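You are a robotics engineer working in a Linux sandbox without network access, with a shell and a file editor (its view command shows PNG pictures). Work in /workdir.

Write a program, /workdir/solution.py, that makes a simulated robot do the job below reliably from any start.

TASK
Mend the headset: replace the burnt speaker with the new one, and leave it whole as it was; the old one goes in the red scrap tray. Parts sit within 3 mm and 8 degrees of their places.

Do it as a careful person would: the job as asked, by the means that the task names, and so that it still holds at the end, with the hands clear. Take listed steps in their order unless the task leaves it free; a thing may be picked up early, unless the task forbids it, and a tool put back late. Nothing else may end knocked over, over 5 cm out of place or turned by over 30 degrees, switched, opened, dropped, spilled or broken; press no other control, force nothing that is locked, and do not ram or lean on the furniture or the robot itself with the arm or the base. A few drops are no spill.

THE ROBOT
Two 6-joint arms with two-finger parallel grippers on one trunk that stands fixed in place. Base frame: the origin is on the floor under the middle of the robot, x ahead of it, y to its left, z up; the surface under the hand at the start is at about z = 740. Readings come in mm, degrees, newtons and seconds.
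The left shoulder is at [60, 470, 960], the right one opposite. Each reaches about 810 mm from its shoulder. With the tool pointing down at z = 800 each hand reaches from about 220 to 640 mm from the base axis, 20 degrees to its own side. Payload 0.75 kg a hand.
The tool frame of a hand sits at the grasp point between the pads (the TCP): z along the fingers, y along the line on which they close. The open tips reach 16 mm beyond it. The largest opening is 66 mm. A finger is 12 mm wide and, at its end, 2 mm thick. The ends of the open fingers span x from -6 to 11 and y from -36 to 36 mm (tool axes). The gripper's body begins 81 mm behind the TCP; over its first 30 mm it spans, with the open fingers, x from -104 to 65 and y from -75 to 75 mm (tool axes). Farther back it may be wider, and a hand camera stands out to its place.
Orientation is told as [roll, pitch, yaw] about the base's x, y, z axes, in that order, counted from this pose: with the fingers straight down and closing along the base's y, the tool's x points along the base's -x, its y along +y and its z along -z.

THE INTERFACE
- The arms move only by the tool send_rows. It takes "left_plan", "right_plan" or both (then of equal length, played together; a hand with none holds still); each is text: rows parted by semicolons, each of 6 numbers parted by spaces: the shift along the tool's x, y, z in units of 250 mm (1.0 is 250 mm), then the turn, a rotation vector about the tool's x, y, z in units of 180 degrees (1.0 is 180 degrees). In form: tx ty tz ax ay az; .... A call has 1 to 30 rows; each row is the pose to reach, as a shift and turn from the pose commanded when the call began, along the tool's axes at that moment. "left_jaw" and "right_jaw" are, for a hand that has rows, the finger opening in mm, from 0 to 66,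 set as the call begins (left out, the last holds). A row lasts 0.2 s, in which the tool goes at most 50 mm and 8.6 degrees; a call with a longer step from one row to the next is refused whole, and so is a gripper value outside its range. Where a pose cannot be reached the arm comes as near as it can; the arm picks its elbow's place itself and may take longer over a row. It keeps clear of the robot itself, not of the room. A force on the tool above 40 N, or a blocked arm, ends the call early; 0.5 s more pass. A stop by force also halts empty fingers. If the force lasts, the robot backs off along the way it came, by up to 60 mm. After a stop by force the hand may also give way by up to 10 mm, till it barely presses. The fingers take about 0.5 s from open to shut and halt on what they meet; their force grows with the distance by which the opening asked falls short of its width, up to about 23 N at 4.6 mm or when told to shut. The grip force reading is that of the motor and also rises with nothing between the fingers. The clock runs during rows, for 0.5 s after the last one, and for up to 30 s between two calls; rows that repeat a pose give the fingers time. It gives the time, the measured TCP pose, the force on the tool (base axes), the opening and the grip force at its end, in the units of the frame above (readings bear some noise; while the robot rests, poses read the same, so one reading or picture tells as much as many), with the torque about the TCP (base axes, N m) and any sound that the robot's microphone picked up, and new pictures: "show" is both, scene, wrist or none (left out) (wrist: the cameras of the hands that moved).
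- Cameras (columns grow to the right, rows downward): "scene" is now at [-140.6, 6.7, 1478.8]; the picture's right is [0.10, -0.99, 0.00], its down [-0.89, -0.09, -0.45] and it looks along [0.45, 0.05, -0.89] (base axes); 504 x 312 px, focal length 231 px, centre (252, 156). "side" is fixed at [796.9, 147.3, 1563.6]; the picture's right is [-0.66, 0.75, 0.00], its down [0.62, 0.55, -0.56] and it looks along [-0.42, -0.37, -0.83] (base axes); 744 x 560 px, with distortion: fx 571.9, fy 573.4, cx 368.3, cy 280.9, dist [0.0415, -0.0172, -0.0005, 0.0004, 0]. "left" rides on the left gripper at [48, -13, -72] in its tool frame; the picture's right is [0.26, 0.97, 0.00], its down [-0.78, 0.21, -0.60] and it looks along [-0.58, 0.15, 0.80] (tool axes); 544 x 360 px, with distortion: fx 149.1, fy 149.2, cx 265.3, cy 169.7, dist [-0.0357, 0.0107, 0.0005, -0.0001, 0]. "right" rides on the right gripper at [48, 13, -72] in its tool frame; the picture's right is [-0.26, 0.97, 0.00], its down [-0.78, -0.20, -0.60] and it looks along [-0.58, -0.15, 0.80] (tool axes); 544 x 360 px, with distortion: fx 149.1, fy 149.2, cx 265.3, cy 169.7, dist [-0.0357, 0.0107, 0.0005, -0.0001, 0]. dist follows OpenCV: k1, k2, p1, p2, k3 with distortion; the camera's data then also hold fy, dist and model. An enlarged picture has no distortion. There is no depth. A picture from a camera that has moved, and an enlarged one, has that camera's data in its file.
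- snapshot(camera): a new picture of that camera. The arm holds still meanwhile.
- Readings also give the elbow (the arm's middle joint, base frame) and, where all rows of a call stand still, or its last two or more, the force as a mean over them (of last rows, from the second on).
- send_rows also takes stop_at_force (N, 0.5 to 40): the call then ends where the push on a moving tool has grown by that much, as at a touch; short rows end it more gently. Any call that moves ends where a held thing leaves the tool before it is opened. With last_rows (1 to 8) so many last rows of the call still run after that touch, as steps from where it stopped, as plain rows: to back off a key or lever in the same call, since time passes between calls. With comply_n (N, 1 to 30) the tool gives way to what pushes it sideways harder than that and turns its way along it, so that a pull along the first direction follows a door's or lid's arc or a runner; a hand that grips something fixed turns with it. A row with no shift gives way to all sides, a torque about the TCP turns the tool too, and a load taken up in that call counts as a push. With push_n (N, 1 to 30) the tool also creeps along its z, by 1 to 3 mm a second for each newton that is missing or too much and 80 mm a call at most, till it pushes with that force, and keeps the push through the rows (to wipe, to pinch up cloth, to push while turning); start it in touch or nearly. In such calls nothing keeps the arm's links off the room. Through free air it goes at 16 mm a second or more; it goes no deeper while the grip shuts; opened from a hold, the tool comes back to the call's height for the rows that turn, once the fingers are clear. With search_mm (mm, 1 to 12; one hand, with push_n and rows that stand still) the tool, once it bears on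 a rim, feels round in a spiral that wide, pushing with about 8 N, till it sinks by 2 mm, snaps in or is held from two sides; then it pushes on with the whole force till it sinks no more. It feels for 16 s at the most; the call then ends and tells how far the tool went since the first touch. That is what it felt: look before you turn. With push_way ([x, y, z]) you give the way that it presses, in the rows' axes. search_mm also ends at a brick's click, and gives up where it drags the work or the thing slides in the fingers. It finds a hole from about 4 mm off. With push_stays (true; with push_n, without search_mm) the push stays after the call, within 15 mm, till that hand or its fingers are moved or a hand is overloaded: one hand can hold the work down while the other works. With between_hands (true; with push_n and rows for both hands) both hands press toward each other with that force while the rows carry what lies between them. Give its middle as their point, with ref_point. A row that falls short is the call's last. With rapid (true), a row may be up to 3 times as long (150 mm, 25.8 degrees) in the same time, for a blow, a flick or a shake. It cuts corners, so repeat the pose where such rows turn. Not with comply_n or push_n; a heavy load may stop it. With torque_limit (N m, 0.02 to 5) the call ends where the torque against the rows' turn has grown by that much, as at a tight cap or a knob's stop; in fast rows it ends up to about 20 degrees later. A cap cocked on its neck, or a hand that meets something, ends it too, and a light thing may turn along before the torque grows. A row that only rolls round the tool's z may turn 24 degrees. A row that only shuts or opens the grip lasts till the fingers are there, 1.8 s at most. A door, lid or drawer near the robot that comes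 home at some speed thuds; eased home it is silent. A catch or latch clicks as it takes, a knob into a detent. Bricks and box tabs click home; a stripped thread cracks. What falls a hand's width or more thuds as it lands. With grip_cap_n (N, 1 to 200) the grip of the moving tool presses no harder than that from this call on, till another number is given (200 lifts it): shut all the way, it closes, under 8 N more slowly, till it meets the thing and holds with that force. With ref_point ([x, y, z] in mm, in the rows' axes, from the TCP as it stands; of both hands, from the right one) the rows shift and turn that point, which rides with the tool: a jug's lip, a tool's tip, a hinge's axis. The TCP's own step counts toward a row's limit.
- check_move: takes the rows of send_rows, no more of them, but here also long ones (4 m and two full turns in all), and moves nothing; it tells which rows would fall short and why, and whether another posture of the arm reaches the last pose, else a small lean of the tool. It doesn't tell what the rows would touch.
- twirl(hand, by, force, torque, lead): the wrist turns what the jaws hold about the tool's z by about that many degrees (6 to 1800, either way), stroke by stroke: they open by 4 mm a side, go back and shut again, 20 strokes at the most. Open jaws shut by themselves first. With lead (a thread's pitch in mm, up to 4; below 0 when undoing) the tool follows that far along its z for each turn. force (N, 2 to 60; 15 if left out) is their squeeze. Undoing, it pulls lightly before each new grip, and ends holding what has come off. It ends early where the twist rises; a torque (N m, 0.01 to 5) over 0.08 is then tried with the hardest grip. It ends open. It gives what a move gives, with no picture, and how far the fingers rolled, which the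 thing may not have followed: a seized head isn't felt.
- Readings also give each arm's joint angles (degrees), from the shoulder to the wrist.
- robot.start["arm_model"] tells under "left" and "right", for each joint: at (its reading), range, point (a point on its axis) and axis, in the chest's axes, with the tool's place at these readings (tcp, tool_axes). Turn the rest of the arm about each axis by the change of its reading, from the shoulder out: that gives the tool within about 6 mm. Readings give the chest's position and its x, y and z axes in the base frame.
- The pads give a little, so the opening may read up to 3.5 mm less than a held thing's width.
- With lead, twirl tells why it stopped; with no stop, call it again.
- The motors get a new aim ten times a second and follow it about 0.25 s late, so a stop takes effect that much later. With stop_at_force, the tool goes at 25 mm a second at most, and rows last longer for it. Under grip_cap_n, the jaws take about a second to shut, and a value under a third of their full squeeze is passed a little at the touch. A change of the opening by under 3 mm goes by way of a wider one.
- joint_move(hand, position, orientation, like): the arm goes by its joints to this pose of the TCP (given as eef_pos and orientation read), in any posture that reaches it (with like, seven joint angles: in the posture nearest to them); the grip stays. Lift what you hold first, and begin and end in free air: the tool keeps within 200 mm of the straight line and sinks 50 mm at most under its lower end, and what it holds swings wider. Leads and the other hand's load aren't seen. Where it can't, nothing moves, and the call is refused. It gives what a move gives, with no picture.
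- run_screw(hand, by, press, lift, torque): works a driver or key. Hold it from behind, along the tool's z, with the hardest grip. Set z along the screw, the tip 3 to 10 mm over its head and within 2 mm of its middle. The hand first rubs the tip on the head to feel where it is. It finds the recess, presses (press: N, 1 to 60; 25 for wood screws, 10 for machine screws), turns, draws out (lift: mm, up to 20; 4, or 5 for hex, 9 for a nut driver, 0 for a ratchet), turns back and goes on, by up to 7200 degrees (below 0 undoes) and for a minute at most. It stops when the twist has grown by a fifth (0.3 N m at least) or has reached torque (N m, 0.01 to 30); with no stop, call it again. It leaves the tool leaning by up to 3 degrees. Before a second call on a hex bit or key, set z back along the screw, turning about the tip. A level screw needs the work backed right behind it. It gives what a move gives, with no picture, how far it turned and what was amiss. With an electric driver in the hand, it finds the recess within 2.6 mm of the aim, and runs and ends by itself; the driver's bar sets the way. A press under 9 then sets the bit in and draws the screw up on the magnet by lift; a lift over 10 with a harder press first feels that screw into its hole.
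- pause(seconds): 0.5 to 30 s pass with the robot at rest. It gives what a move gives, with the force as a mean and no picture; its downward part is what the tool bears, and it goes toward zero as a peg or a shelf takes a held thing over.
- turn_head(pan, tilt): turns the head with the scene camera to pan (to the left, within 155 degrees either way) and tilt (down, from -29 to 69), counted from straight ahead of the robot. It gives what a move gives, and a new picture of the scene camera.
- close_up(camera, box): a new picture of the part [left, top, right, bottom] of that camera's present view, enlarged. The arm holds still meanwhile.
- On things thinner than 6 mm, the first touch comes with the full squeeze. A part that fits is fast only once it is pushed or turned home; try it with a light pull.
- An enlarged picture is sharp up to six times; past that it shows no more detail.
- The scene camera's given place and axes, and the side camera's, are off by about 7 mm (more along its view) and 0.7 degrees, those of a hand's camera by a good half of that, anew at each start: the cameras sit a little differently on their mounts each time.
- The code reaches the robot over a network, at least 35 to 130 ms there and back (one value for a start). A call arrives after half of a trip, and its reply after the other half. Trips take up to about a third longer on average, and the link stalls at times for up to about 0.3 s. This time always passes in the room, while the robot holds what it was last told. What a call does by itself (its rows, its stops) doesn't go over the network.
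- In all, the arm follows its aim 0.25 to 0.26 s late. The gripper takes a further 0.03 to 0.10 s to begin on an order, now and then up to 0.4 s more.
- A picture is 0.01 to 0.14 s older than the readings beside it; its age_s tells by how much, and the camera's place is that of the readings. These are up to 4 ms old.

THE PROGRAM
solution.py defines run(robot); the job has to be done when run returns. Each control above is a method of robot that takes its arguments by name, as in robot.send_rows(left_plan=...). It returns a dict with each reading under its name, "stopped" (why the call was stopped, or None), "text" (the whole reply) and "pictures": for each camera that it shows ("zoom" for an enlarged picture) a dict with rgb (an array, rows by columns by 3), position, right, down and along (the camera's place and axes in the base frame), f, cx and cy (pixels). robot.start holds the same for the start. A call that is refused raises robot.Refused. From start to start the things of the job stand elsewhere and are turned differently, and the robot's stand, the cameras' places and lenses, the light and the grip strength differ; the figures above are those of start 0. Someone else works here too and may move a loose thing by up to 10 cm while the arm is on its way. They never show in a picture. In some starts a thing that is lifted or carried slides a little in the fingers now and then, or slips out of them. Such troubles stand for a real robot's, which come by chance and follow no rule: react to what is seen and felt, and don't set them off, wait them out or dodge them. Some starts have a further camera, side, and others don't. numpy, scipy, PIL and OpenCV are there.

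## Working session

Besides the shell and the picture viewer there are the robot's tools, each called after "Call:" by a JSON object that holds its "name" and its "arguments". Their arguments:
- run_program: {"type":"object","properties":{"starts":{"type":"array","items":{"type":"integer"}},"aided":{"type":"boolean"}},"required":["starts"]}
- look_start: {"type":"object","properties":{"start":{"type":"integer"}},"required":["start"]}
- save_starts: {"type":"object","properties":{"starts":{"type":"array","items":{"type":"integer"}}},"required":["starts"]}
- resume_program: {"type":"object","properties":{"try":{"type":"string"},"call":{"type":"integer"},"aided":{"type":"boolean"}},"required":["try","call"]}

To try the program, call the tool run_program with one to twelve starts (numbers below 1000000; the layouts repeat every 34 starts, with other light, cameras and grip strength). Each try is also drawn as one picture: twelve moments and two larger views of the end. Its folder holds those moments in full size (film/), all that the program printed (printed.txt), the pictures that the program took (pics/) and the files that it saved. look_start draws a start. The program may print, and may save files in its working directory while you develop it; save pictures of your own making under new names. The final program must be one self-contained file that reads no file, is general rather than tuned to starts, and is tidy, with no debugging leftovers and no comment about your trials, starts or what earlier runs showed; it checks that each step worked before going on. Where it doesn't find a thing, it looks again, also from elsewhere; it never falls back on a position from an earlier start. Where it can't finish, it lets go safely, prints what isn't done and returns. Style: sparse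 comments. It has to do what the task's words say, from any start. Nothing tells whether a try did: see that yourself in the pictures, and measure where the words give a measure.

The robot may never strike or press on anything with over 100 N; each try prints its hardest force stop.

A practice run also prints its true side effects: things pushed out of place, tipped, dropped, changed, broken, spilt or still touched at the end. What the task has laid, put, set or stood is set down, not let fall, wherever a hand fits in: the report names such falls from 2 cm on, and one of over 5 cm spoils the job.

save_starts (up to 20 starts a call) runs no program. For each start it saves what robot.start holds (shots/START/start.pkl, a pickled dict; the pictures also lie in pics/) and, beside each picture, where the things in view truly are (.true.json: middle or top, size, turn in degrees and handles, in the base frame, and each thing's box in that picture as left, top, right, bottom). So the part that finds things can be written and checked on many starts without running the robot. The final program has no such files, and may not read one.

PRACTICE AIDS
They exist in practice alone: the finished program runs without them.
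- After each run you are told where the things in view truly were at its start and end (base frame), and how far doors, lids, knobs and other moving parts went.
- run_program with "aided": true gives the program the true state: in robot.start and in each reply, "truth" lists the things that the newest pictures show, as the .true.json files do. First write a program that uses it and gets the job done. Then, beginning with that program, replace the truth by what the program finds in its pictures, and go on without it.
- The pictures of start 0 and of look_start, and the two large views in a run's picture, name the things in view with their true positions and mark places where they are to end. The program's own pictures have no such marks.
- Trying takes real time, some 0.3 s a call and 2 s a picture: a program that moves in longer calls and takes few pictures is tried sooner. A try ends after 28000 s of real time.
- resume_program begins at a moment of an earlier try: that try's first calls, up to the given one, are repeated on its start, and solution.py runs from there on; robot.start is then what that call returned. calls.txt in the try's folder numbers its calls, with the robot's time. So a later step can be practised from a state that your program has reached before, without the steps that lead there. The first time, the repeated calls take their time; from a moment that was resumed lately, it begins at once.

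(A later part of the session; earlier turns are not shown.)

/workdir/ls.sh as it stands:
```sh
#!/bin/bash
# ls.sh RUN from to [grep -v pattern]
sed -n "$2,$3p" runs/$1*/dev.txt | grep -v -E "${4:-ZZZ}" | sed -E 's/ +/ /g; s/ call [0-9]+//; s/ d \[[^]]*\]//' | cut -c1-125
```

```bash
cd /workdir && python3 ev.py 045; ./ls.sh 045_start27 840 1012 "glide|zoom #| go " | head -120
```

```text
## start0 pin@249*(nogive:306 Lost:308 eased:374 blk:418 blk:467 blk:510 blk:570 blk:602 ..) pin@811*(nogive:884 Lost:886 nogive:945 Lost:947 nogive:996 Lost:998) gasket@1329(unseated:1392 unseated:1464) pin@1667*(blk:1777 blk:1852 nogive:1925 press:1929)
## start1 pin@125*(nogive:183 Lost:185 nogive:246 Lost:248) pin@435*(nogive:496 Lost:498) pin@596*(nogive:645 Lost:647) plate@1008(unseated:1144 unseated:1291 unseated:1414 unseated:1539 unseated:1686 unseated:1823) screen@2276*(nogive:2341 press:2345)
## start3 pin@462*(nogive:509 Lost:511 blk:601) plate@976(unseated:1124 unseated:1286 unseated:1425 unseated:1636 unseated:1796 unseated:1951 unseated:2102 Trou:2103)
## start5 pad@13*(nogive:59 Lost:61 nogive:103 Lost:105) pin@213*(nogive:263 Lost:265) pin@500*(nogive:563 Lost:565) pin@665*(nogive:738 Lost:740 blk:877 blk:918) pin@1413*(nogive:1511 press:1515) pad@1775**(press:1851)
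## start7 pad@13*(nogive:66 Lost:68) pin@304*(blk:384 blk:416) pin@578*(nogive:637 Lost:639 nogive:687 Lost:689) plate@1128(unseated:1257 unseated:1411) pad@1886*(press:1949)
## start8 pin@239*(eased:294) pin@466*(nogive:515 Lost:517 nogive:564 Lost:566 blk:683 blk:752) plate@1103(unseated:1260) pin@1505(SLIP:1579 Lost:1581 locate:1585 Lost:1609 locate:1612 Lost:1636 locate:1639 Lost:1696 ..)
## start11 pin@126*(nogive:179 Lost:181 nogive:230 Lost:232 nogive:295 Lost:297) pin@589*(nogive:636 Lost:638 nogive:697 Lost:699 blk:815 blk:843 blk:909 blk:939 ..)
## start13 pin@459*(nogive:506 Lost:508 nogive:555 Lost:557) plate@1011(unseated:1137 unseated:1290) screen@1839*(nogive:1902 press:1906)
## start17 pin@122*(blk:220 blk:261 blk:314 blk:355) pin@392*(eased:448 blk:503 blk:547 blk:593 blk:647 blk:694 blk:748 blk:777 ..)
## start18 pin@303*(blk:423) gasket@843(unseated:922) plate@983(unseated:1161) pin@1242(blk:1347 blk:1415 blk:1483 nogive:1530 press:1534 nogive:1564 unseated:1571 Lost:1588 ..)
## start24 screen@80*(FORCE:127) pin@425*(nogive:473 Lost:475) pin@1015(blk:1083 blk:1126 blk:1181 blk:1212 blk:1243 blk:1274 blk:1305 blk:1349 ..)
## start27 pin@121*(blk:211 blk:244) pin@479*(nogive:537 Lost:539 nogive:586 Lost:588) new@849(SLIP:875 Lost:877 locate:881 SLIP:919 Lost:922 locate:926 Trou:1009)
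 467.5 lowered, short 7.8
 470.2 grip 48 -> 47.9
 472.6 fit SPEAKER [49.8 -267.6 763.9] t[0.4 -0.3] y-1.3 q0.98
 472.6 measure True [49.8 -267.6 763.9] t[0.4 -0.3] y-1.3 TRUE [51 -266 762] t0 y-88.0
 472.6 === CARRY new speaker
 472.6 PICK ['new speaker']
 472.6 plan right cost 2.8 yaw -20 lean 18 turn 70 off [-0.1 -0.0 2.2] goal [-0.5 -0.5 773.0]
 479.2 grip 51 -> 50.8
 479.2 look #97 1.00 jump [1.5 2.4 1.2]
 479.2 fit SPEAKER [-142.7 -256.3 748.3] t[0.0 -0.9] y-0.9 q0.94
 479.2 measure True [-142.7 -256.3 748.3] t[0.0 -0.9] y-0.9 TRUE [-142 -256 747] t0 y175.0
 479.2 CLOSE_IN
 486.0 lowered, short 0.4
 488.6 grip 0 -> 38.9
 490.2 INSERT
 492.4 !! stopped (right hand): the held thing left the tool; the commanded pose is now the measured one 
 492.4 raised Lost 
 494.2 grip 51 -> 50.6
 497.3 grip 66 -> 65.4
 497.3 LOCATE ['new speaker']
 497.3 look #99 0.83 jump [0.4 -0.2 -1.2]
 497.3 fit SPEAKER [-129.2 -223.5 746.8] t[-5.7 3.2] y5.4 q0.21
 497.3 fit SPEAKER [-129.2 -223.5 746.8] t[-5.7 3.2] y5.4 q0.21
 497.3 fit SPEAKER [-124.4 -226.9 746.7] t[8.1 -20.5] y4.0 q0.14
 497.3 fit SPEAKER [-128.2 -224.2 752.9] t[2.2 -42.1] y4.4 q0.16
 497.3 search [-19 -305 757]0.83 [19 -270 758]0.55 [-134 -234 755]0.54 [-135 -234 750]0.54
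 497.3 fit SPEAKER [-132.8 -234.6 751.9] t[-3.5 -27.2] y6.2 q0.57
 497.3 fit SPEAKER [-133.5 -234.7 747.5] t[-0.7 -10.4] y4.7 q0.81
 497.3 fit SPEAKER [-133.5 -234.7 747.5] t[-0.5 -10.9] y4.7 q0.80
 497.3 fit SPEAKER [-131.6 -234.2 752.6] t[-1.2 -37.9] y5.2 q0.46
 497.3 PICK ['new speaker']
 497.3 plan right cost 2.6 yaw -10 lean 26 turn 60 off [-0.4 0.0 2.1] goal [-0.5 -0.5 773.0]
 504.0 grip 51 -> 50.8
 504.0 look #102 0.72 jump [-0.2 -0.2 -0.0]
 504.0 fit SPEAKER [-133.0 -234.1 748.8] t[-0.6 -11.8] y4.6 q0.91
 504.0 measure True [-133.0 -234.1 748.8] t[-0.6 -11.8] y4.6 TRUE [-133 -234 749] t11 y169.0
 504.0 CLOSE_IN
 512.5 lowered, short -0.2
 515.2 grip 0 -> 39.2
 516.8 INSERT
 519.8 !! stopped (right hand): the held thing left the tool; the commanded pose is now the measured one 
 521.4 raised Lost 
 523.6 grip 51 -> 51.2
 526.8 grip 66 -> 66.1
 526.8 LOCATE ['new speaker']
 526.8 look #104 0.66 jump [-0.7 0.4 1.0]
 526.8 fit SPEAKER [-2.5 -5.0 783.0] t[2.8 -2.9] y64.5 q0.39
 526.8 fit SPEAKER [-2.5 -5.0 783.0] t[2.8 -2.9] y64.5 q0.39
 526.8 fit SPEAKER [0.8 1.6 776.3] t[4.1 -0.0] y64.5 q0.35
 526.8 search [137 83 758]0.62 [12 -1 768]0.59 [135 50 760]0.57 [-2 -3 780]0.54
 526.8 fit SPEAKER [135.6 114.6 759.2] t[-2.2 1.5] y64.5 q0.27
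 526.8 fit SPEAKER [133.6 115.2 760.7] t[0.9 2.1] y64.5 q0.31
 526.8 fit SPEAKER [-9.0 -32.1 764.3] t[-0.6 2.7] y64.5 q0.25
 526.8 fit SPEAKER [-4.2 -30.3 775.2] t[2.1 -4.0] y64.5 q0.25
 526.8 fit SPEAKER [-10.6 -32.4 766.6] t[-5.0 -5.2] y64.5 q0.26
 532.7 search [54 -270 757]0.75 [-9 5 772]0.54 [-89 -109 751]0.52 [85 -298 753]0.50
 532.7 fit SPEAKER [-89.9 -109.1 751.4] t[-3.2 -15.1] y65.2 q0.37
 532.7 fit SPEAKER [-91.0 -108.7 756.4] t[1.2 7.6] y65.1 q0.44
 532.7 fit SPEAKER [85.4 -298.0 753.5] t[37.6 -0.4] y64.7 q0.45
 532.7 fit SPEAKER [84.5 -291.2 755.8] t[-4.2 0.5] y65.1 q0.32
 532.7 fit SPEAKER [41.3 -313.0 753.1] t[37.6 3.9] y62.9 q0.37
 532.7 fit SPEAKER [36.5 -308.8 755.0] t[2.2 0.7] y64.3 q0.28
 532.7 fit SPEAKER [41.2 -310.5 749.6] t[17.1 1.4] y64.0 q0.28
 532.7 fit SPEAKER [42.1 -313.5 753.9] t[37.9 -1.6] y64.9 q0.35
 532.7 search [-8 -2 775]0.54 [-9 5 772]0.54 [-1 -1 766]0.51 [-15 4 779]0.49
 539.1 look #113 0.97 jump [-0.9 -0.4 -0.4]
 539.1 look #114 0.99 jump [0.3 0.2 -0.0]
 539.1 search [-89 -107 757]0.72 [51 -268 759]0.71 [-89 -109 758]0.67 [144 -85 756]0.67
 539.1 fit SPEAKER [-89.5 -104.2 754.4] t[-8.4 -0.4] y64.6 q0.39
 539.1 fit SPEAKER [-89.3 -106.6 754.5] t[-1.7 -0.5] y64.5 q0.40
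 539.1 fit SPEAKER [14.8 -258.7 760.2] t[-13.4 3.3] y64.8 q0.24
 539.1 fit SPEAKER [17.3 -256.7 756.7] t[-1.6 1.2] y64.5 q0.24
 539.1 fit SPEAKER [43.7 -303.5 753.9] t[24.7 -7.1] y66.0 q0.21
 539.1 fit SPEAKER [35.5 -305.1 756.5] t[0.4 4.0] y65.0 q0.24
 539.1 fit SPEAKER [35.9 -304.6 757.1] t[12.9 3.7] y64.4 q0.23
 539.1 fit SPEAKER [34.2 -305.8 756.6] t[39.0 -1.6] y65.7 q0.23
 545.2 look #118 0.85 jump [0.4 -1.3 1.2]
 545.2 look #119 0.85 jump [0.2 -0.1 0.1]
 545.2 search [130 111 759]0.62 [130 173 758]0.59 [135 63 760]0.57 [136 62 759]0.54
 545.2 fit SPEAKER [129.5 111.2 760.4] t[-5.1 16.0] y64.2 q0.25
 545.2 fit SPEAKER [135.5 109.9 762.3] t[-4.0 -0.9] y64.5 q0.19
 551.0 look #121 0.82 jump [1.3 1.6 -0.7]
 552.0 look #122 0.82 jump [0.9 0.2 -0.1]
 552.0 search [52 -269 759]0.73 [2 -9 780]0.72 [138 72 759]0.70 [6 -4 772]0.63
 552.0 fit SPEAKER [139.9 66.8 757.4] t[7.5 -3.7] y64.4 q0.24
 552.0 fit SPEAKER [138.1 72.6 759.2] t[1.4 -2.7] y64.5 q0.24
 552.0 fit SPEAKER [-89.5 -105.7 753.7] t[-0.9 -4.7] y64.5 q0.41
 552.0 fit SPEAKER [-89.5 -105.7 753.5] t[1.8 1.5] y64.5 q0.44
 552.0 fit SPEAKER [65.8 -313.1 754.9] t[36.0 10.3] y60.3 q0.39
 552.0 fit SPEAKER [70.9 -311.5 756.7] t[0.8 1.0] y61.0 q0.21
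 552.0 fit SPEAKER [71.6 -319.4 754.5] t[16.4 1.2] y60.8 q0.22
 552.0 fit SPEAKER [70.4 -310.7 752.9] t[36.9 2.6] y60.0 q0.24
 559.4 look #126 0.87 jump [-0.8 -1.6 0.0]
 560.4 look #127 0.86 jump [0.1 -0.3 0.2]
 560.4 search [72 -140 765]0.59 [5 3 772]0.57 [77 -147 758]0.57 [3 6 780]0.57
 560.4 fit SPEAKER [138.3 154.7 759.8] t[1.0 -3.3] y64.5 q0.18
 560.4 fit SPEAKER [136.0 153.9 760.2] t[1.3 2.9] y64.5 q0.23
 560.4 fit SPEAKER [139.5 113.2 759.0] t[3.5 -3.3] y64.5 q0.18
 560.4 fit SPEAKER [138.7 112.9 758.0] t[2.2 2.6] y64.5 q0.23
 560.4 raised Trouble the new speaker is nowhere to be seen
 560.4 raised Trouble the new speaker is nowhere to be seen
 560.4 LET GO
```

```bash
cd /workdir && cat sh2.py; python3 sh2.py 3 544 045_start27:104,105,107,113,114,121; grep -n "!!" runs/045_start27/dev.txt | tail -5; tail -30 runs/045_start27/printed.txt
```

```text
from dev import *
cols=int(sys.argv[1]); w=int(sys.argv[2]); ims=[];tags=[]
for a in sys.argv[3:]:
    r,ks=a.split(':'); ks=[int(k) for k in ks.split(',')]
    for v in views(r,lambda d:d['k'] in ks):
        ims.append(255*(v['view'].rgb.clip(0,255)/255)**.8); tags.append(f"{r}:{v['k']} {v['tag']}")
sheet(ims,cols,w,tags=tags)
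347: 184.1    !!  heard: pop
436: 229.7    !!  heard: pop
628: 336.4    !!  heard: pop
875: 492.4   !! stopped (right hand): the held thing left the tool; the commanded pose is now the measured one 
919: 519.8   !! stopped (right hand): the held thing left the tool; the commanded pose is now the measured one 
Stopped: the new speaker is nowhere to be seen. Not done: fit the new speaker; fit the gasket; fit the plate; fit the pin; fit the pin; fit the pin; fit the pin; fit the dust screen; fit the ear pad.
```

View /workdir/pics/m1.png

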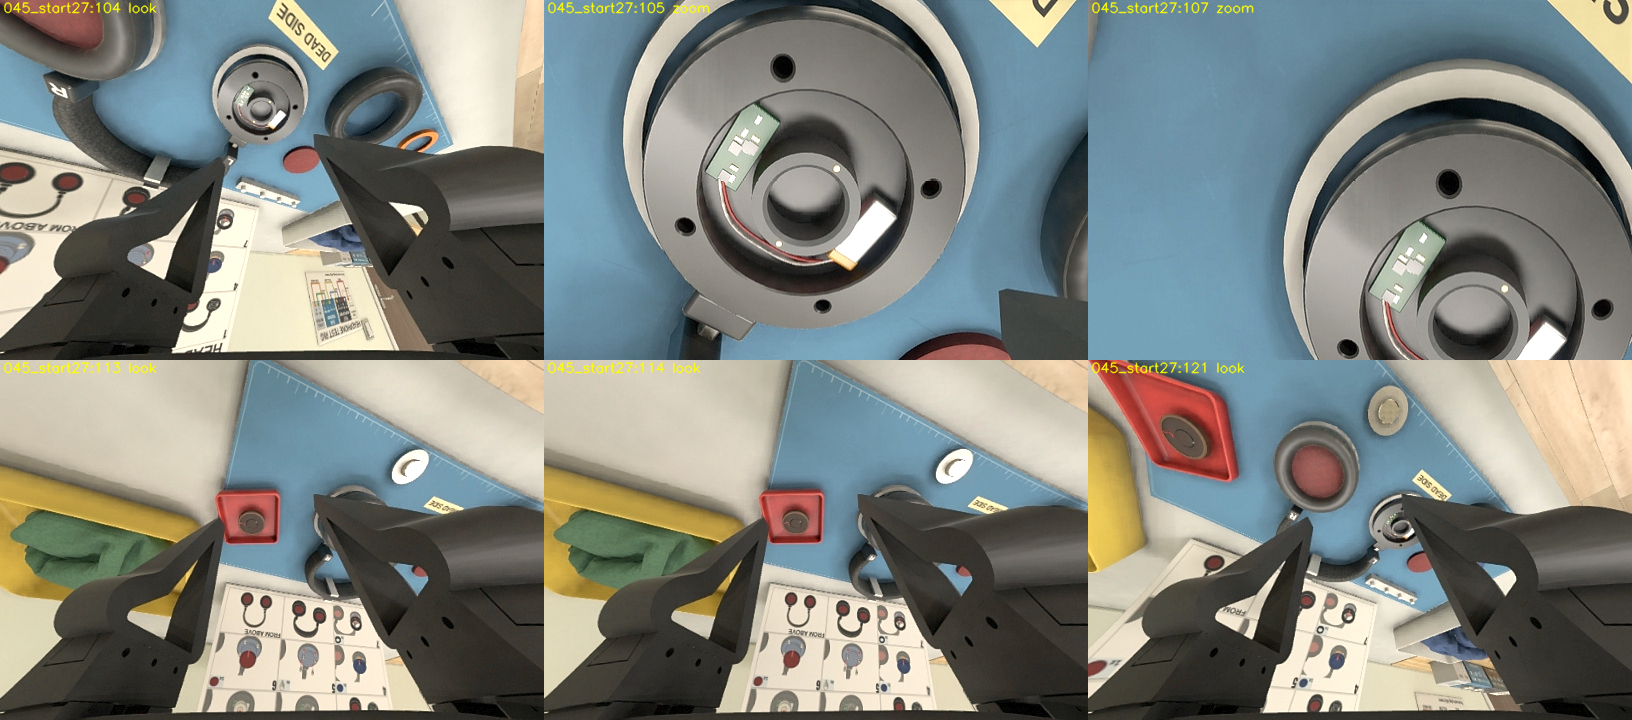

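```bash
cd /workdir && python3 sh2.py 3 544 045_start27:98,100,103,115,123,124; ./ls.sh 045_start27 860 925 "zoom #| fit "
```

```text
 479.2 measure True [-142.7 -256.3 748.3] t[0.0 -0.9] y-0.9 TRUE [-142 -256 747] t0 y175.0
 479.2 CLOSE_IN
 480.5 r go [-143.3 -249.2 779.1] miss [-0.1 1.7 0.6] 
 481.3 r go [-143.0 -252.4 770.1] miss [1.3 1.6 1.2] 
 482.1 r glide [-1.1 -3.7 -7.2] miss [-0.7 -0.2 -0.2] at [-143.6 -254.7 763.9]
 482.9 r glide [0.8 -1.6 -4.8] miss [0.5 -0.1 0.1] at [-142.3 -256.4 759.1]
 483.7 r glide [-0.0 -0.0 -2.2] miss [-0.2 -0.3 -0.3] at [-142.5 -256.7 756.6]
 484.5 r glide [-0.0 -0.0 -2.1] miss [0.5 -0.2 0.3] at [-142.0 -257.0 754.8]
 485.2 r glide [-0.0 -0.0 -2.2] miss [-0.2 -0.2 0.3] at [-142.2 -257.2 752.9]
 486.0 r glide [-0.0 -0.0 -1.2] miss [-0.1 -0.4 -0.9] at [-142.3 -257.6 750.8]
 486.0 lowered, short 0.4
 488.6 grip 0 -> 38.9
 490.2 r go [-142.3 -258.3 757.9] miss [2.1 3.8 4.3] 
 490.2 INSERT
 491.2 r go [-140.2 -254.5 817.3] miss [1.3 1.8 4.1] 
 492.4 !! stopped (right hand): the held thing left the tool; the commanded pose is now the measured one 
 492.4 r go [-51.9 -112.8 817.3] miss [-68.0 -109.7 8.2] 
 492.4 raised Lost 
 494.2 grip 51 -> 50.6
 495.8 r go [-121.0 -222.3 835.0] miss [-0.7 2.0 3.7] 
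 497.3 grip 66 -> 65.4
 497.3 LOCATE ['new speaker']
 497.3 look #99 0.83 jump [0.4 -0.2 -1.2]
 497.3 search [-19 -305 757]0.83 [19 -270 758]0.55 [-134 -234 755]0.54 [-135 -234 750]0.54
 497.3 PICK ['new speaker']
 497.3 plan right cost 2.6 yaw -10 lean 26 turn 60 off [-0.4 0.0 2.1] goal [-0.5 -0.5 773.0]
 501.2 r go [-134.6 -227.6 785.8] miss [1.0 0.2 -0.6] 
 502.1 r go [-134.6 -227.6 781.4] miss [0.8 0.1 -0.1] 
 504.0 grip 51 -> 50.8
 504.0 look #102 0.72 jump [-0.2 -0.2 -0.0]
 504.0 measure True [-133.0 -234.1 748.8] t[-0.6 -11.8] y4.6 TRUE [-133 -234 749] t11 y169.0
 504.0 CLOSE_IN
 505.3 r go [-134.1 -227.1 783.2] miss [1.1 1.5 3.0] 
 506.1 r go [-133.8 -230.2 774.2] miss [-0.0 0.5 -0.4] 
 506.9 r glide [0.2 -2.6 -5.6] miss [0.3 0.4 -0.2] at [-133.3 -232.0 768.1]
 507.7 r glide [-0.1 -2.2 -4.8] miss [-0.6 -0.5 -0.3] at [-134.1 -234.6 763.0]
 508.5 r glide [-0.0 -0.0 -2.4] miss [0.0 -0.2 -0.2] at [-134.0 -234.8 760.4]
 509.3 r glide [-0.0 -0.0 -2.4] miss [-0.0 0.1 0.6] at [-134.0 -234.7 758.6]
 510.1 r glide [-0.0 -0.0 -1.9] miss [0.1 -0.3 -0.9] at [-133.9 -235.0 755.8]
 510.9 r glide [-0.0 -0.0 -2.4] miss [0.2 -0.4 0.5] at [-133.8 -235.4 753.9]
 511.7 r glide [-0.0 -0.0 -1.5] miss [0.1 -0.1 -0.2] at [-133.7 -235.4 752.2]
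 512.5 r glide [-0.0 -0.0 -1.3] miss [-0.3 -0.5 -0.2] at [-134.0 -236.0 750.7]
 512.5 lowered, short -0.2
 515.2 grip 0 -> 39.2
 516.8 r go [-134.6 -236.2 758.3] miss [-0.1 1.0 2.1] 
 516.8 INSERT
 517.9 r go [-134.7 -235.2 817.3] miss [0.9 2.4 3.5] 
 519.8 !! stopped (right hand): the held thing left the tool; the commanded pose is now the measured one 
 519.8 r go [-50.7 -111.6 817.3] miss [-0.0 -1.8 -3.4] 
 521.4 r go [-2.1 2.1 817.3] miss [-0.3 -3.2 -6.0] 
 521.4 raised Lost 
 523.6 grip 51 -> 51.2
 525.2 r go [-1.7 -0.5 835.0] miss [-0.6 -0.9 -6.2] 
 526.8 grip 66 -> 66.1
```

View /workdir/pics/m1.png

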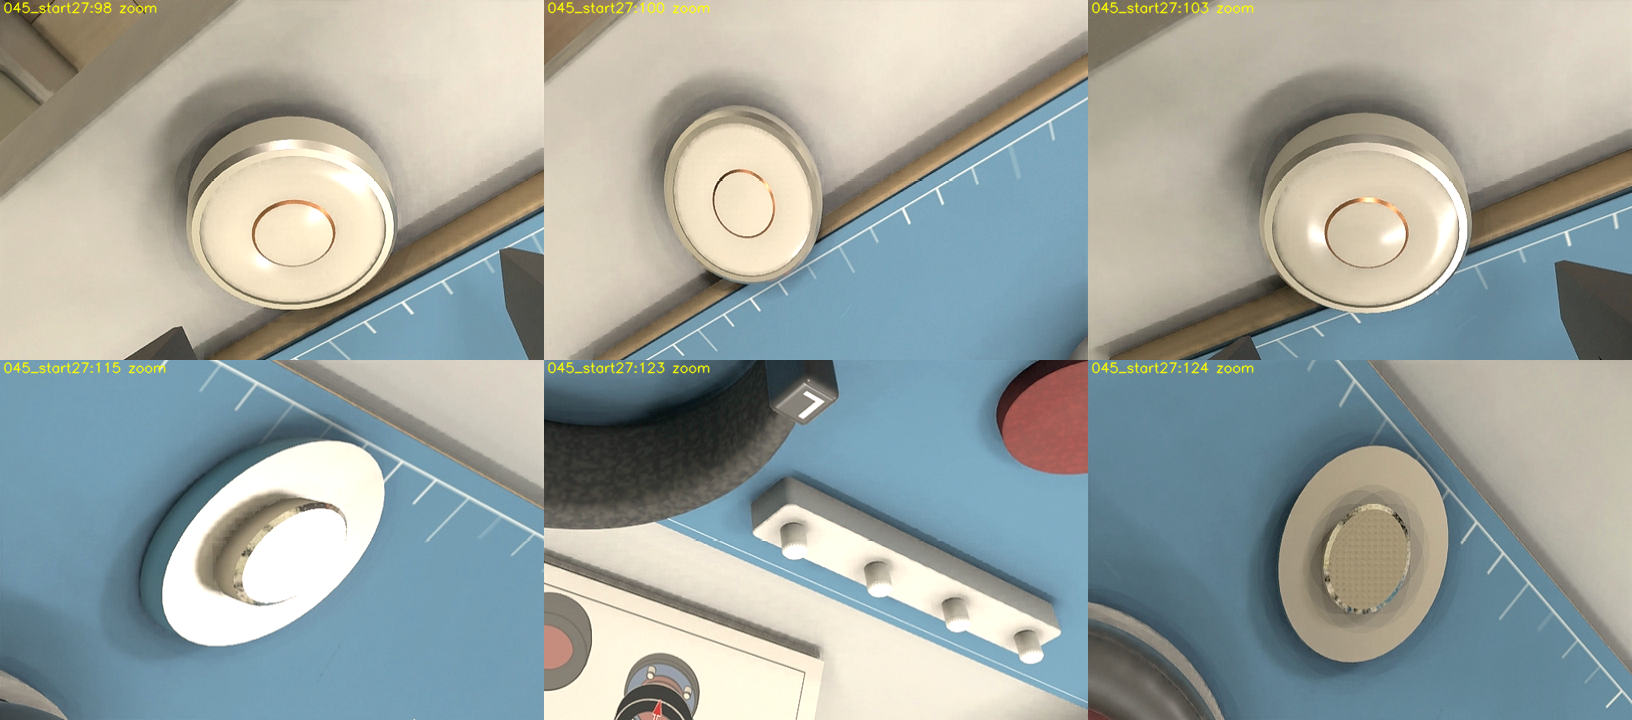

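```bash
cd /workdir && ls runs | tail -40 | tr '\n' ' '; grep -c "left the tool" runs/04*/dev.txt | grep -v ":0"; ./ls.sh 045_start8 1505 1612 "zoom #| fit " | tail -60; ./ls.sh 045_start24 108 134 "zoom #"
```

```text
035_start2 036_start0 036_start1 036_start12 036_start13 036_start22 036_start23 036_start27 036_start5 037_start2 037_start5 038_start2 038_start5 039_start2 039_start5 039_start8 040_start2 041_start2 042_start2 043_start2 043_start5 043_start8 044_start0 044_start11 044_start12 044_start2 044_start5 044_start8 045_start0 045_start1 045_start11 045_start13 045_start17 045_start18 045_start24 045_start27 045_start3 045_start5 045_start7 045_start8 runs/043_start5/dev.txt:1
runs/044_start11/dev.txt:1
runs/045_start27/dev.txt:2
runs/045_start8/dev.txt:1
 813.6 hole filled True
 813.6 measure True [131.9 55.5 766.0] t[-0.3 -0.3] y0.1 TRUE [134 57 762] t0 y-62.0
 813.6 CLOSE_IN
 814.9 r go [127.9 58.5 799.0] miss [-1.5 -0.6 -3.4] 
 815.8 r go [129.3 56.6 790.0] miss [-1.6 -0.7 -3.1] 
 815.8 hole filled True
 815.8 measure True [130.6 53.9 763.6] t[-0.2 -0.2] y0.2 TRUE [134 57 762] t0 y-62.0
 816.7 r glide [1.2 -2.2 -5.3] miss [0.7 0.7 1.6] at [129.6 54.5 783.2]
 817.6 r glide [0.1 -1.8 -6.6] miss [-0.1 -0.8 -1.9] at [129.6 52.0 774.7]
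 817.6 measure False [130.6 53.9 763.6] t[-0.2 -0.2] y0.2 TRUE [134 57 762] t0 y-62.0
 818.6 r glide [-0.0 -0.0 -3.5] miss [-0.9 -1.2 -2.2] at [128.7 50.7 769.0]
 819.5 r glide [-0.0 -0.0 -1.7] miss [0.2 0.1 0.6] at [128.9 50.8 767.9]
 819.5 lowered, short 0.6
 821.9 grip 0 -> 6.8
 823.5 r go [128.3 51.7 772.8] miss [-1.1 -1.4 -4.1] 
 824.3 r go [128.3 51.7 777.8] miss [-0.6 -1.0 -4.2] 
 826.0 r go [128.3 51.7 783.8] miss [0.4 -0.6 -2.0] 
 826.0 INSERT
 826.9 r go [128.6 51.1 811.5] miss [-0.5 0.9 -0.9] 
 828.2 r go [55.2 31.9 811.5] miss [-0.5 1.2 1.4] 
 829.6 r go [-28.3 -14.6 811.5] miss [-0.1 2.1 4.3] 
 830.5 r go [-28.3 -14.6 810.9] miss [0.4 1.4 3.0] 
 830.5 look #198 0.99 jump [-0.6 0.5 0.2]
 830.5 held [1.7 -0.1 9.0] [-26.6 -12.0 805.2] t[-3.6 8.0] y-29.9 TRUE [-19 -9 810] t3 y-87.0
 830.5 CLOSE_IN
 832.5 r go [-28.7 -17.9 814.0] miss [0.3 1.9 5.2] 
 833.4 r go [-28.1 -21.0 805.0] miss [0.6 1.2 2.6] 
 833.4 held [2.7 0.1 9.1] [-25.4 -18.8 797.8] t[0.1 6.5] y-30.1 TRUE [-19 -16 804] t13 y-86.0
 834.9 r go [-28.6 -18.2 813.8] miss [0.4 1.8 4.5] 
 835.8 r go [-28.0 -21.4 804.8] miss [-0.3 1.4 2.2] 
 835.8 held [2.7 0.1 9.1] [-24.9 -18.6 797.7] t[0.8 -0.8] y-30.1 TRUE [-20 -16 804] t20 y-85.0
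 837.0 r glide [1.1 -3.5 -8.1] miss [0.7 -0.6 -0.6] at [-26.5 -24.0 798.3]
 837.8 r glide [-0.4 -1.1 -4.5] miss [0.4 0.3 0.5] at [-26.5 -24.7 794.4]
 837.8 held [2.7 0.1 9.1] [-23.3 -23.6 785.1] t[0.6 -1.0] y-30.3 TRUE [-18 -21 792] t20 y-86.0
 839.0 r glide [-0.0 -0.0 -2.3] miss [0.2 -0.3 -0.5] at [-26.3 -25.0 791.6]
 839.9 r glide [-0.0 -0.0 -2.4] miss [-0.0 -0.3 0.4] at [-26.3 -25.4 789.6]
 840.7 r glide [-0.0 -0.0 -2.5] miss [0.2 -0.3 -0.4] at [-26.1 -25.7 786.7]
 841.5 r glide [-0.0 -0.0 -2.3] miss [-0.0 -0.0 0.2] at [-26.2 -25.7 784.6]
 842.3 r glide [-0.0 -0.0 -2.4] miss [-0.2 -0.4 0.4] at [-26.3 -26.1 782.6]
 843.1 r glide [-0.0 -0.0 -1.4] miss [0.3 0.4 1.3] at [-26.1 -25.8 782.5]
 844.0 r glide [-0.0 -0.0 -1.4] miss [0.1 0.2 1.1] at [-26.0 -25.6 782.3]
 845.2 !! stopped (right hand): the held thing left the tool; the commanded pose is now the measured one 
 845.2 r glide [-0.0 -0.0 -2.5] miss [-0.8 -1.0 -4.4] at [-26.8 -26.5 775.4]
 845.2 raised Lost 
 846.8 grip 18 -> 18.1
 848.7 r go [-26.8 -26.5 835.0] miss [0.5 1.6 4.4] 
 850.5 grip 66 -> 65.5
 850.5 LOCATE ['pin']
 850.5 look #203 0.69 jump [-0.4 -0.3 -0.4]
 850.5 search [40 -22 763]0.82 [38 -23 764]0.73 [87 8 759]0.70 [77 5 763]0.70
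 850.5 PICK ['pin']
 850.5 plan right cost 73.0 yaw -19 lean 4 turn -140 off [1.6 -1.1 4.3] goal [-23.3 -23.3 772.7]
 855.4 r go [36.0 -18.0 800.0] miss [0.3 -0.6 -0.0] 
 858.0 grip 18 -> 17.5
 858.0 look #206 0.80 jump [-5.1 4.5 2.5]
 858.0 measure False [36.4 -22.4 766.1] t[1.3 -17.2] y-30.9 TRUE [24 -22 772] t1 y-80.0
 858.0 raised Lost 
 860.6 r go [31.4 -13.6 835.0] miss [0.0 0.9 1.4] 
 862.2 grip 66 -> 66.0
 862.2 LOCATE ['pin']
 78.9 l go [-0.3 0.2 785.4] miss [-0.3 -0.1 0.5] f0.0 
 78.9 work -> True
 80.6 l go [-0.5 0.1 790.9] miss [-0.2 0.4 -2.0] 
 80.6 SET_DOWN
 81.6 l go [-0.7 0.5 800.2] miss [0.2 -0.2 -1.3] 
 82.8 l go [30.5 78.2 800.2] miss [2.3 1.8 0.2] 
 83.9 l go [38.6 162.2 800.2] miss [1.3 0.8 2.1] 
 84.9 l go [38.6 162.2 772.3] miss [-0.6 0.9 -0.3] 
 84.9 look #13 0.82 jump [1.0 0.7 0.4]
 84.9 fit SCREEN [39.5 162.7 774.4] t[-0.4 0.2] y0.1 q1.00
 84.9 held [-1.4 0.2 -1.9] [39.5 162.7 774.4] t[-0.4 0.2] y0.1 TRUE [39 163 774] t1 y-91.0
 86.2 l go [44.4 163.7 769.5] miss [-1.2 0.0 -1.1] 
 87.0 l go [42.0 163.4 762.5] miss [0.1 0.3 -0.2] 
 87.9 l glide [-3.6 -0.6 -4.8] miss [0.4 0.5 -0.3] at [38.9 163.6 757.2]
 88.7 l glide [-0.0 -0.0 -2.9] miss [-0.9 -0.1 -0.2] at [37.9 163.5 754.1]
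 89.6 l glide [-0.0 -0.0 -2.9] miss [0.1 -0.3 2.5] at [38.0 163.1 753.7]
 90.4 l glide [-0.0 -0.0 -2.7] miss [0.2 -0.0 2.5] at [38.2 163.1 753.5]
 90.4 lowered, short 8.0
 91.2 !! stopped in row 1 (left hand): the force on the tool passed its limit at 40 N (the readings are from after the stop);
 91.2 grip 63 -> 60.5
 92.8 l go [37.7 162.7 758.2] miss [0.5 -1.4 1.9] 
 93.7 l go [37.7 162.7 772.5] miss [0.2 -0.6 1.1] 
 93.7 fit SCREEN [38.2 162.4 755.4] t[0.5 0.6] y0.0 q1.00
 93.7 measure True [38.2 162.4 755.4] t[0.5 0.6] y0.0 TRUE [38 163 755] t0 y-90.0
 93.7 === CARRY pin
```

```bash
cd /workdir && for r in 043_start5 044_start11; do n=$(grep -n "left the tool" runs/$r/dev.txt | cut -d: -f1); echo "## $r $n"; ./ls.sh $r $((n-22)) $((n+2)) "zoom #| fit "; done; python3 sh2.py 3 544 045_start8:195,196,197,199,200,202
```

```text
## 043_start5 65
 36.1 grip 32 -> 31.4
 36.1 look #8 0.81 jump [-0.2 0.1 0.5]
 36.1 measure True [-1.0 -0.7 781.7] t[0.0 0.0] y0.0 TRUE [0 0 780] t0 y-90.0
 36.1 CLOSE_IN
 37.8 l go [15.2 33.0 809.2] miss [-1.3 0.4 -2.2] 
 38.6 l glide [-0.8 -0.3 -3.8] miss [1.5 -0.3 2.4] at [14.6 32.8 805.5]
 39.5 l glide [-3.2 0.4 -7.4] miss [-0.8 -0.6 -0.1] at [10.6 32.5 798.0]
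 40.5 l glide [-0.0 -0.0 -3.4] miss [0.1 -0.1 0.3] at [10.7 32.4 794.9]
 41.3 l glide [-0.0 -0.0 -3.4] miss [0.1 -0.0 -0.1] at [10.8 32.4 791.4]
 42.2 l glide [-0.0 -0.0 -3.4] miss [0.2 -0.1 -0.5] at [11.0 32.3 787.5]
 43.1 l glide [-0.0 -0.0 -3.4] miss [-0.7 0.4 -0.6] at [10.3 32.8 783.4]
 43.9 l glide [-0.0 -0.0 -3.4] miss [0.1 -0.1 2.1] at [10.4 32.6 782.1]
 43.9 lowered, short 1.2
 46.6 grip 0 -> 15.5
 46.6 work 1 20
 47.5 l go [11.1 32.2 783.7] miss [-0.4 0.1 -0.8] f-1.0 F[4 -2 -5]
 48.4 l go [11.1 32.2 784.7] miss [-0.2 -0.1 -0.7] f-1.8 F[4 -6 -4]
 49.3 l go [11.1 32.2 785.8] miss [-0.3 0.0 -1.4] f-2.5 F[3 -4 -5]
 50.1 l go [11.1 32.2 786.2] miss [-0.3 0.0 -1.4] f-3.9 F[1 -2 -5]
 51.0 l go [11.1 32.2 786.6] miss [-0.1 -0.1 -0.8] f-5.3 F[1 -2 -5]
 52.5 !! stopped (left hand): the held thing left the tool; the commanded pose is now the measured one 
 52.5 l go [11.1 32.2 787.6] miss [4.2 -2.4 9.4] f-6.1 F[1 1 0]
 52.5 raised Lost 
## 044_start11 183
 118.1 measure True [23.0 23.0 771.3] t[0.2 -0.1] y0.1 TRUE [23 23 769] t0 y-90.0
 119.1 l glide [-3.2 -1.1 -8.9] miss [-0.5 -0.3 0.8] at [24.2 24.6 790.2]
 119.9 l glide [-0.7 -0.2 -5.8] miss [-0.2 0.3 -0.1] at [23.3 24.7 784.2]
 119.9 measure True [22.9 22.8 771.2] t[0.2 -0.0] y0.0 TRUE [23 23 769] t0 y-90.0
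 120.9 l glide [-0.0 -0.0 -3.0] miss [-0.6 0.6 -1.1] at [22.7 25.3 780.1]
 121.7 l glide [-0.0 -0.0 -2.6] miss [-0.8 0.2 -3.8] at [21.9 25.5 773.7]
 121.7 lowered, short -1.2
 124.0 grip 0 -> 7.6
 124.0 work 1 20
 124.9 l go [24.0 24.9 775.0] miss [0.0 0.1 -1.6] f-1.0 F[6 -6 -4]
 125.7 l go [24.0 24.9 775.2] miss [-0.1 0.1 -0.6] f-2.6 F[1 -1 -4]
 126.4 l go [24.0 24.9 776.4] miss [-0.1 0.1 -1.5] f-3.2 F[3 -1 -5]
 127.2 l go [24.0 24.9 776.7] miss [0.1 -0.2 -1.1] f-4.7 F[1 -2 -5]
 128.0 l go [24.0 24.9 777.4] miss [-0.2 -0.3 -1.2] f-5.8 F[5 -6 -5]
 128.8 l go [24.0 24.9 778.0] miss [0.4 -0.4 -0.1] f-7.0 F[6 -6 -5]
 129.6 l go [24.0 24.9 779.7] miss [1.0 -2.0 2.6] f-7.1 F[0 -0 -3]
 130.9 !! stopped (left hand): the held thing left the tool; the commanded pose is now the measured one 
 130.9 l go [24.0 24.9 784.2] miss [2.2 -1.3 4.6] f-4.5 F[1 1 -0]
 130.9 raised Lost 
```

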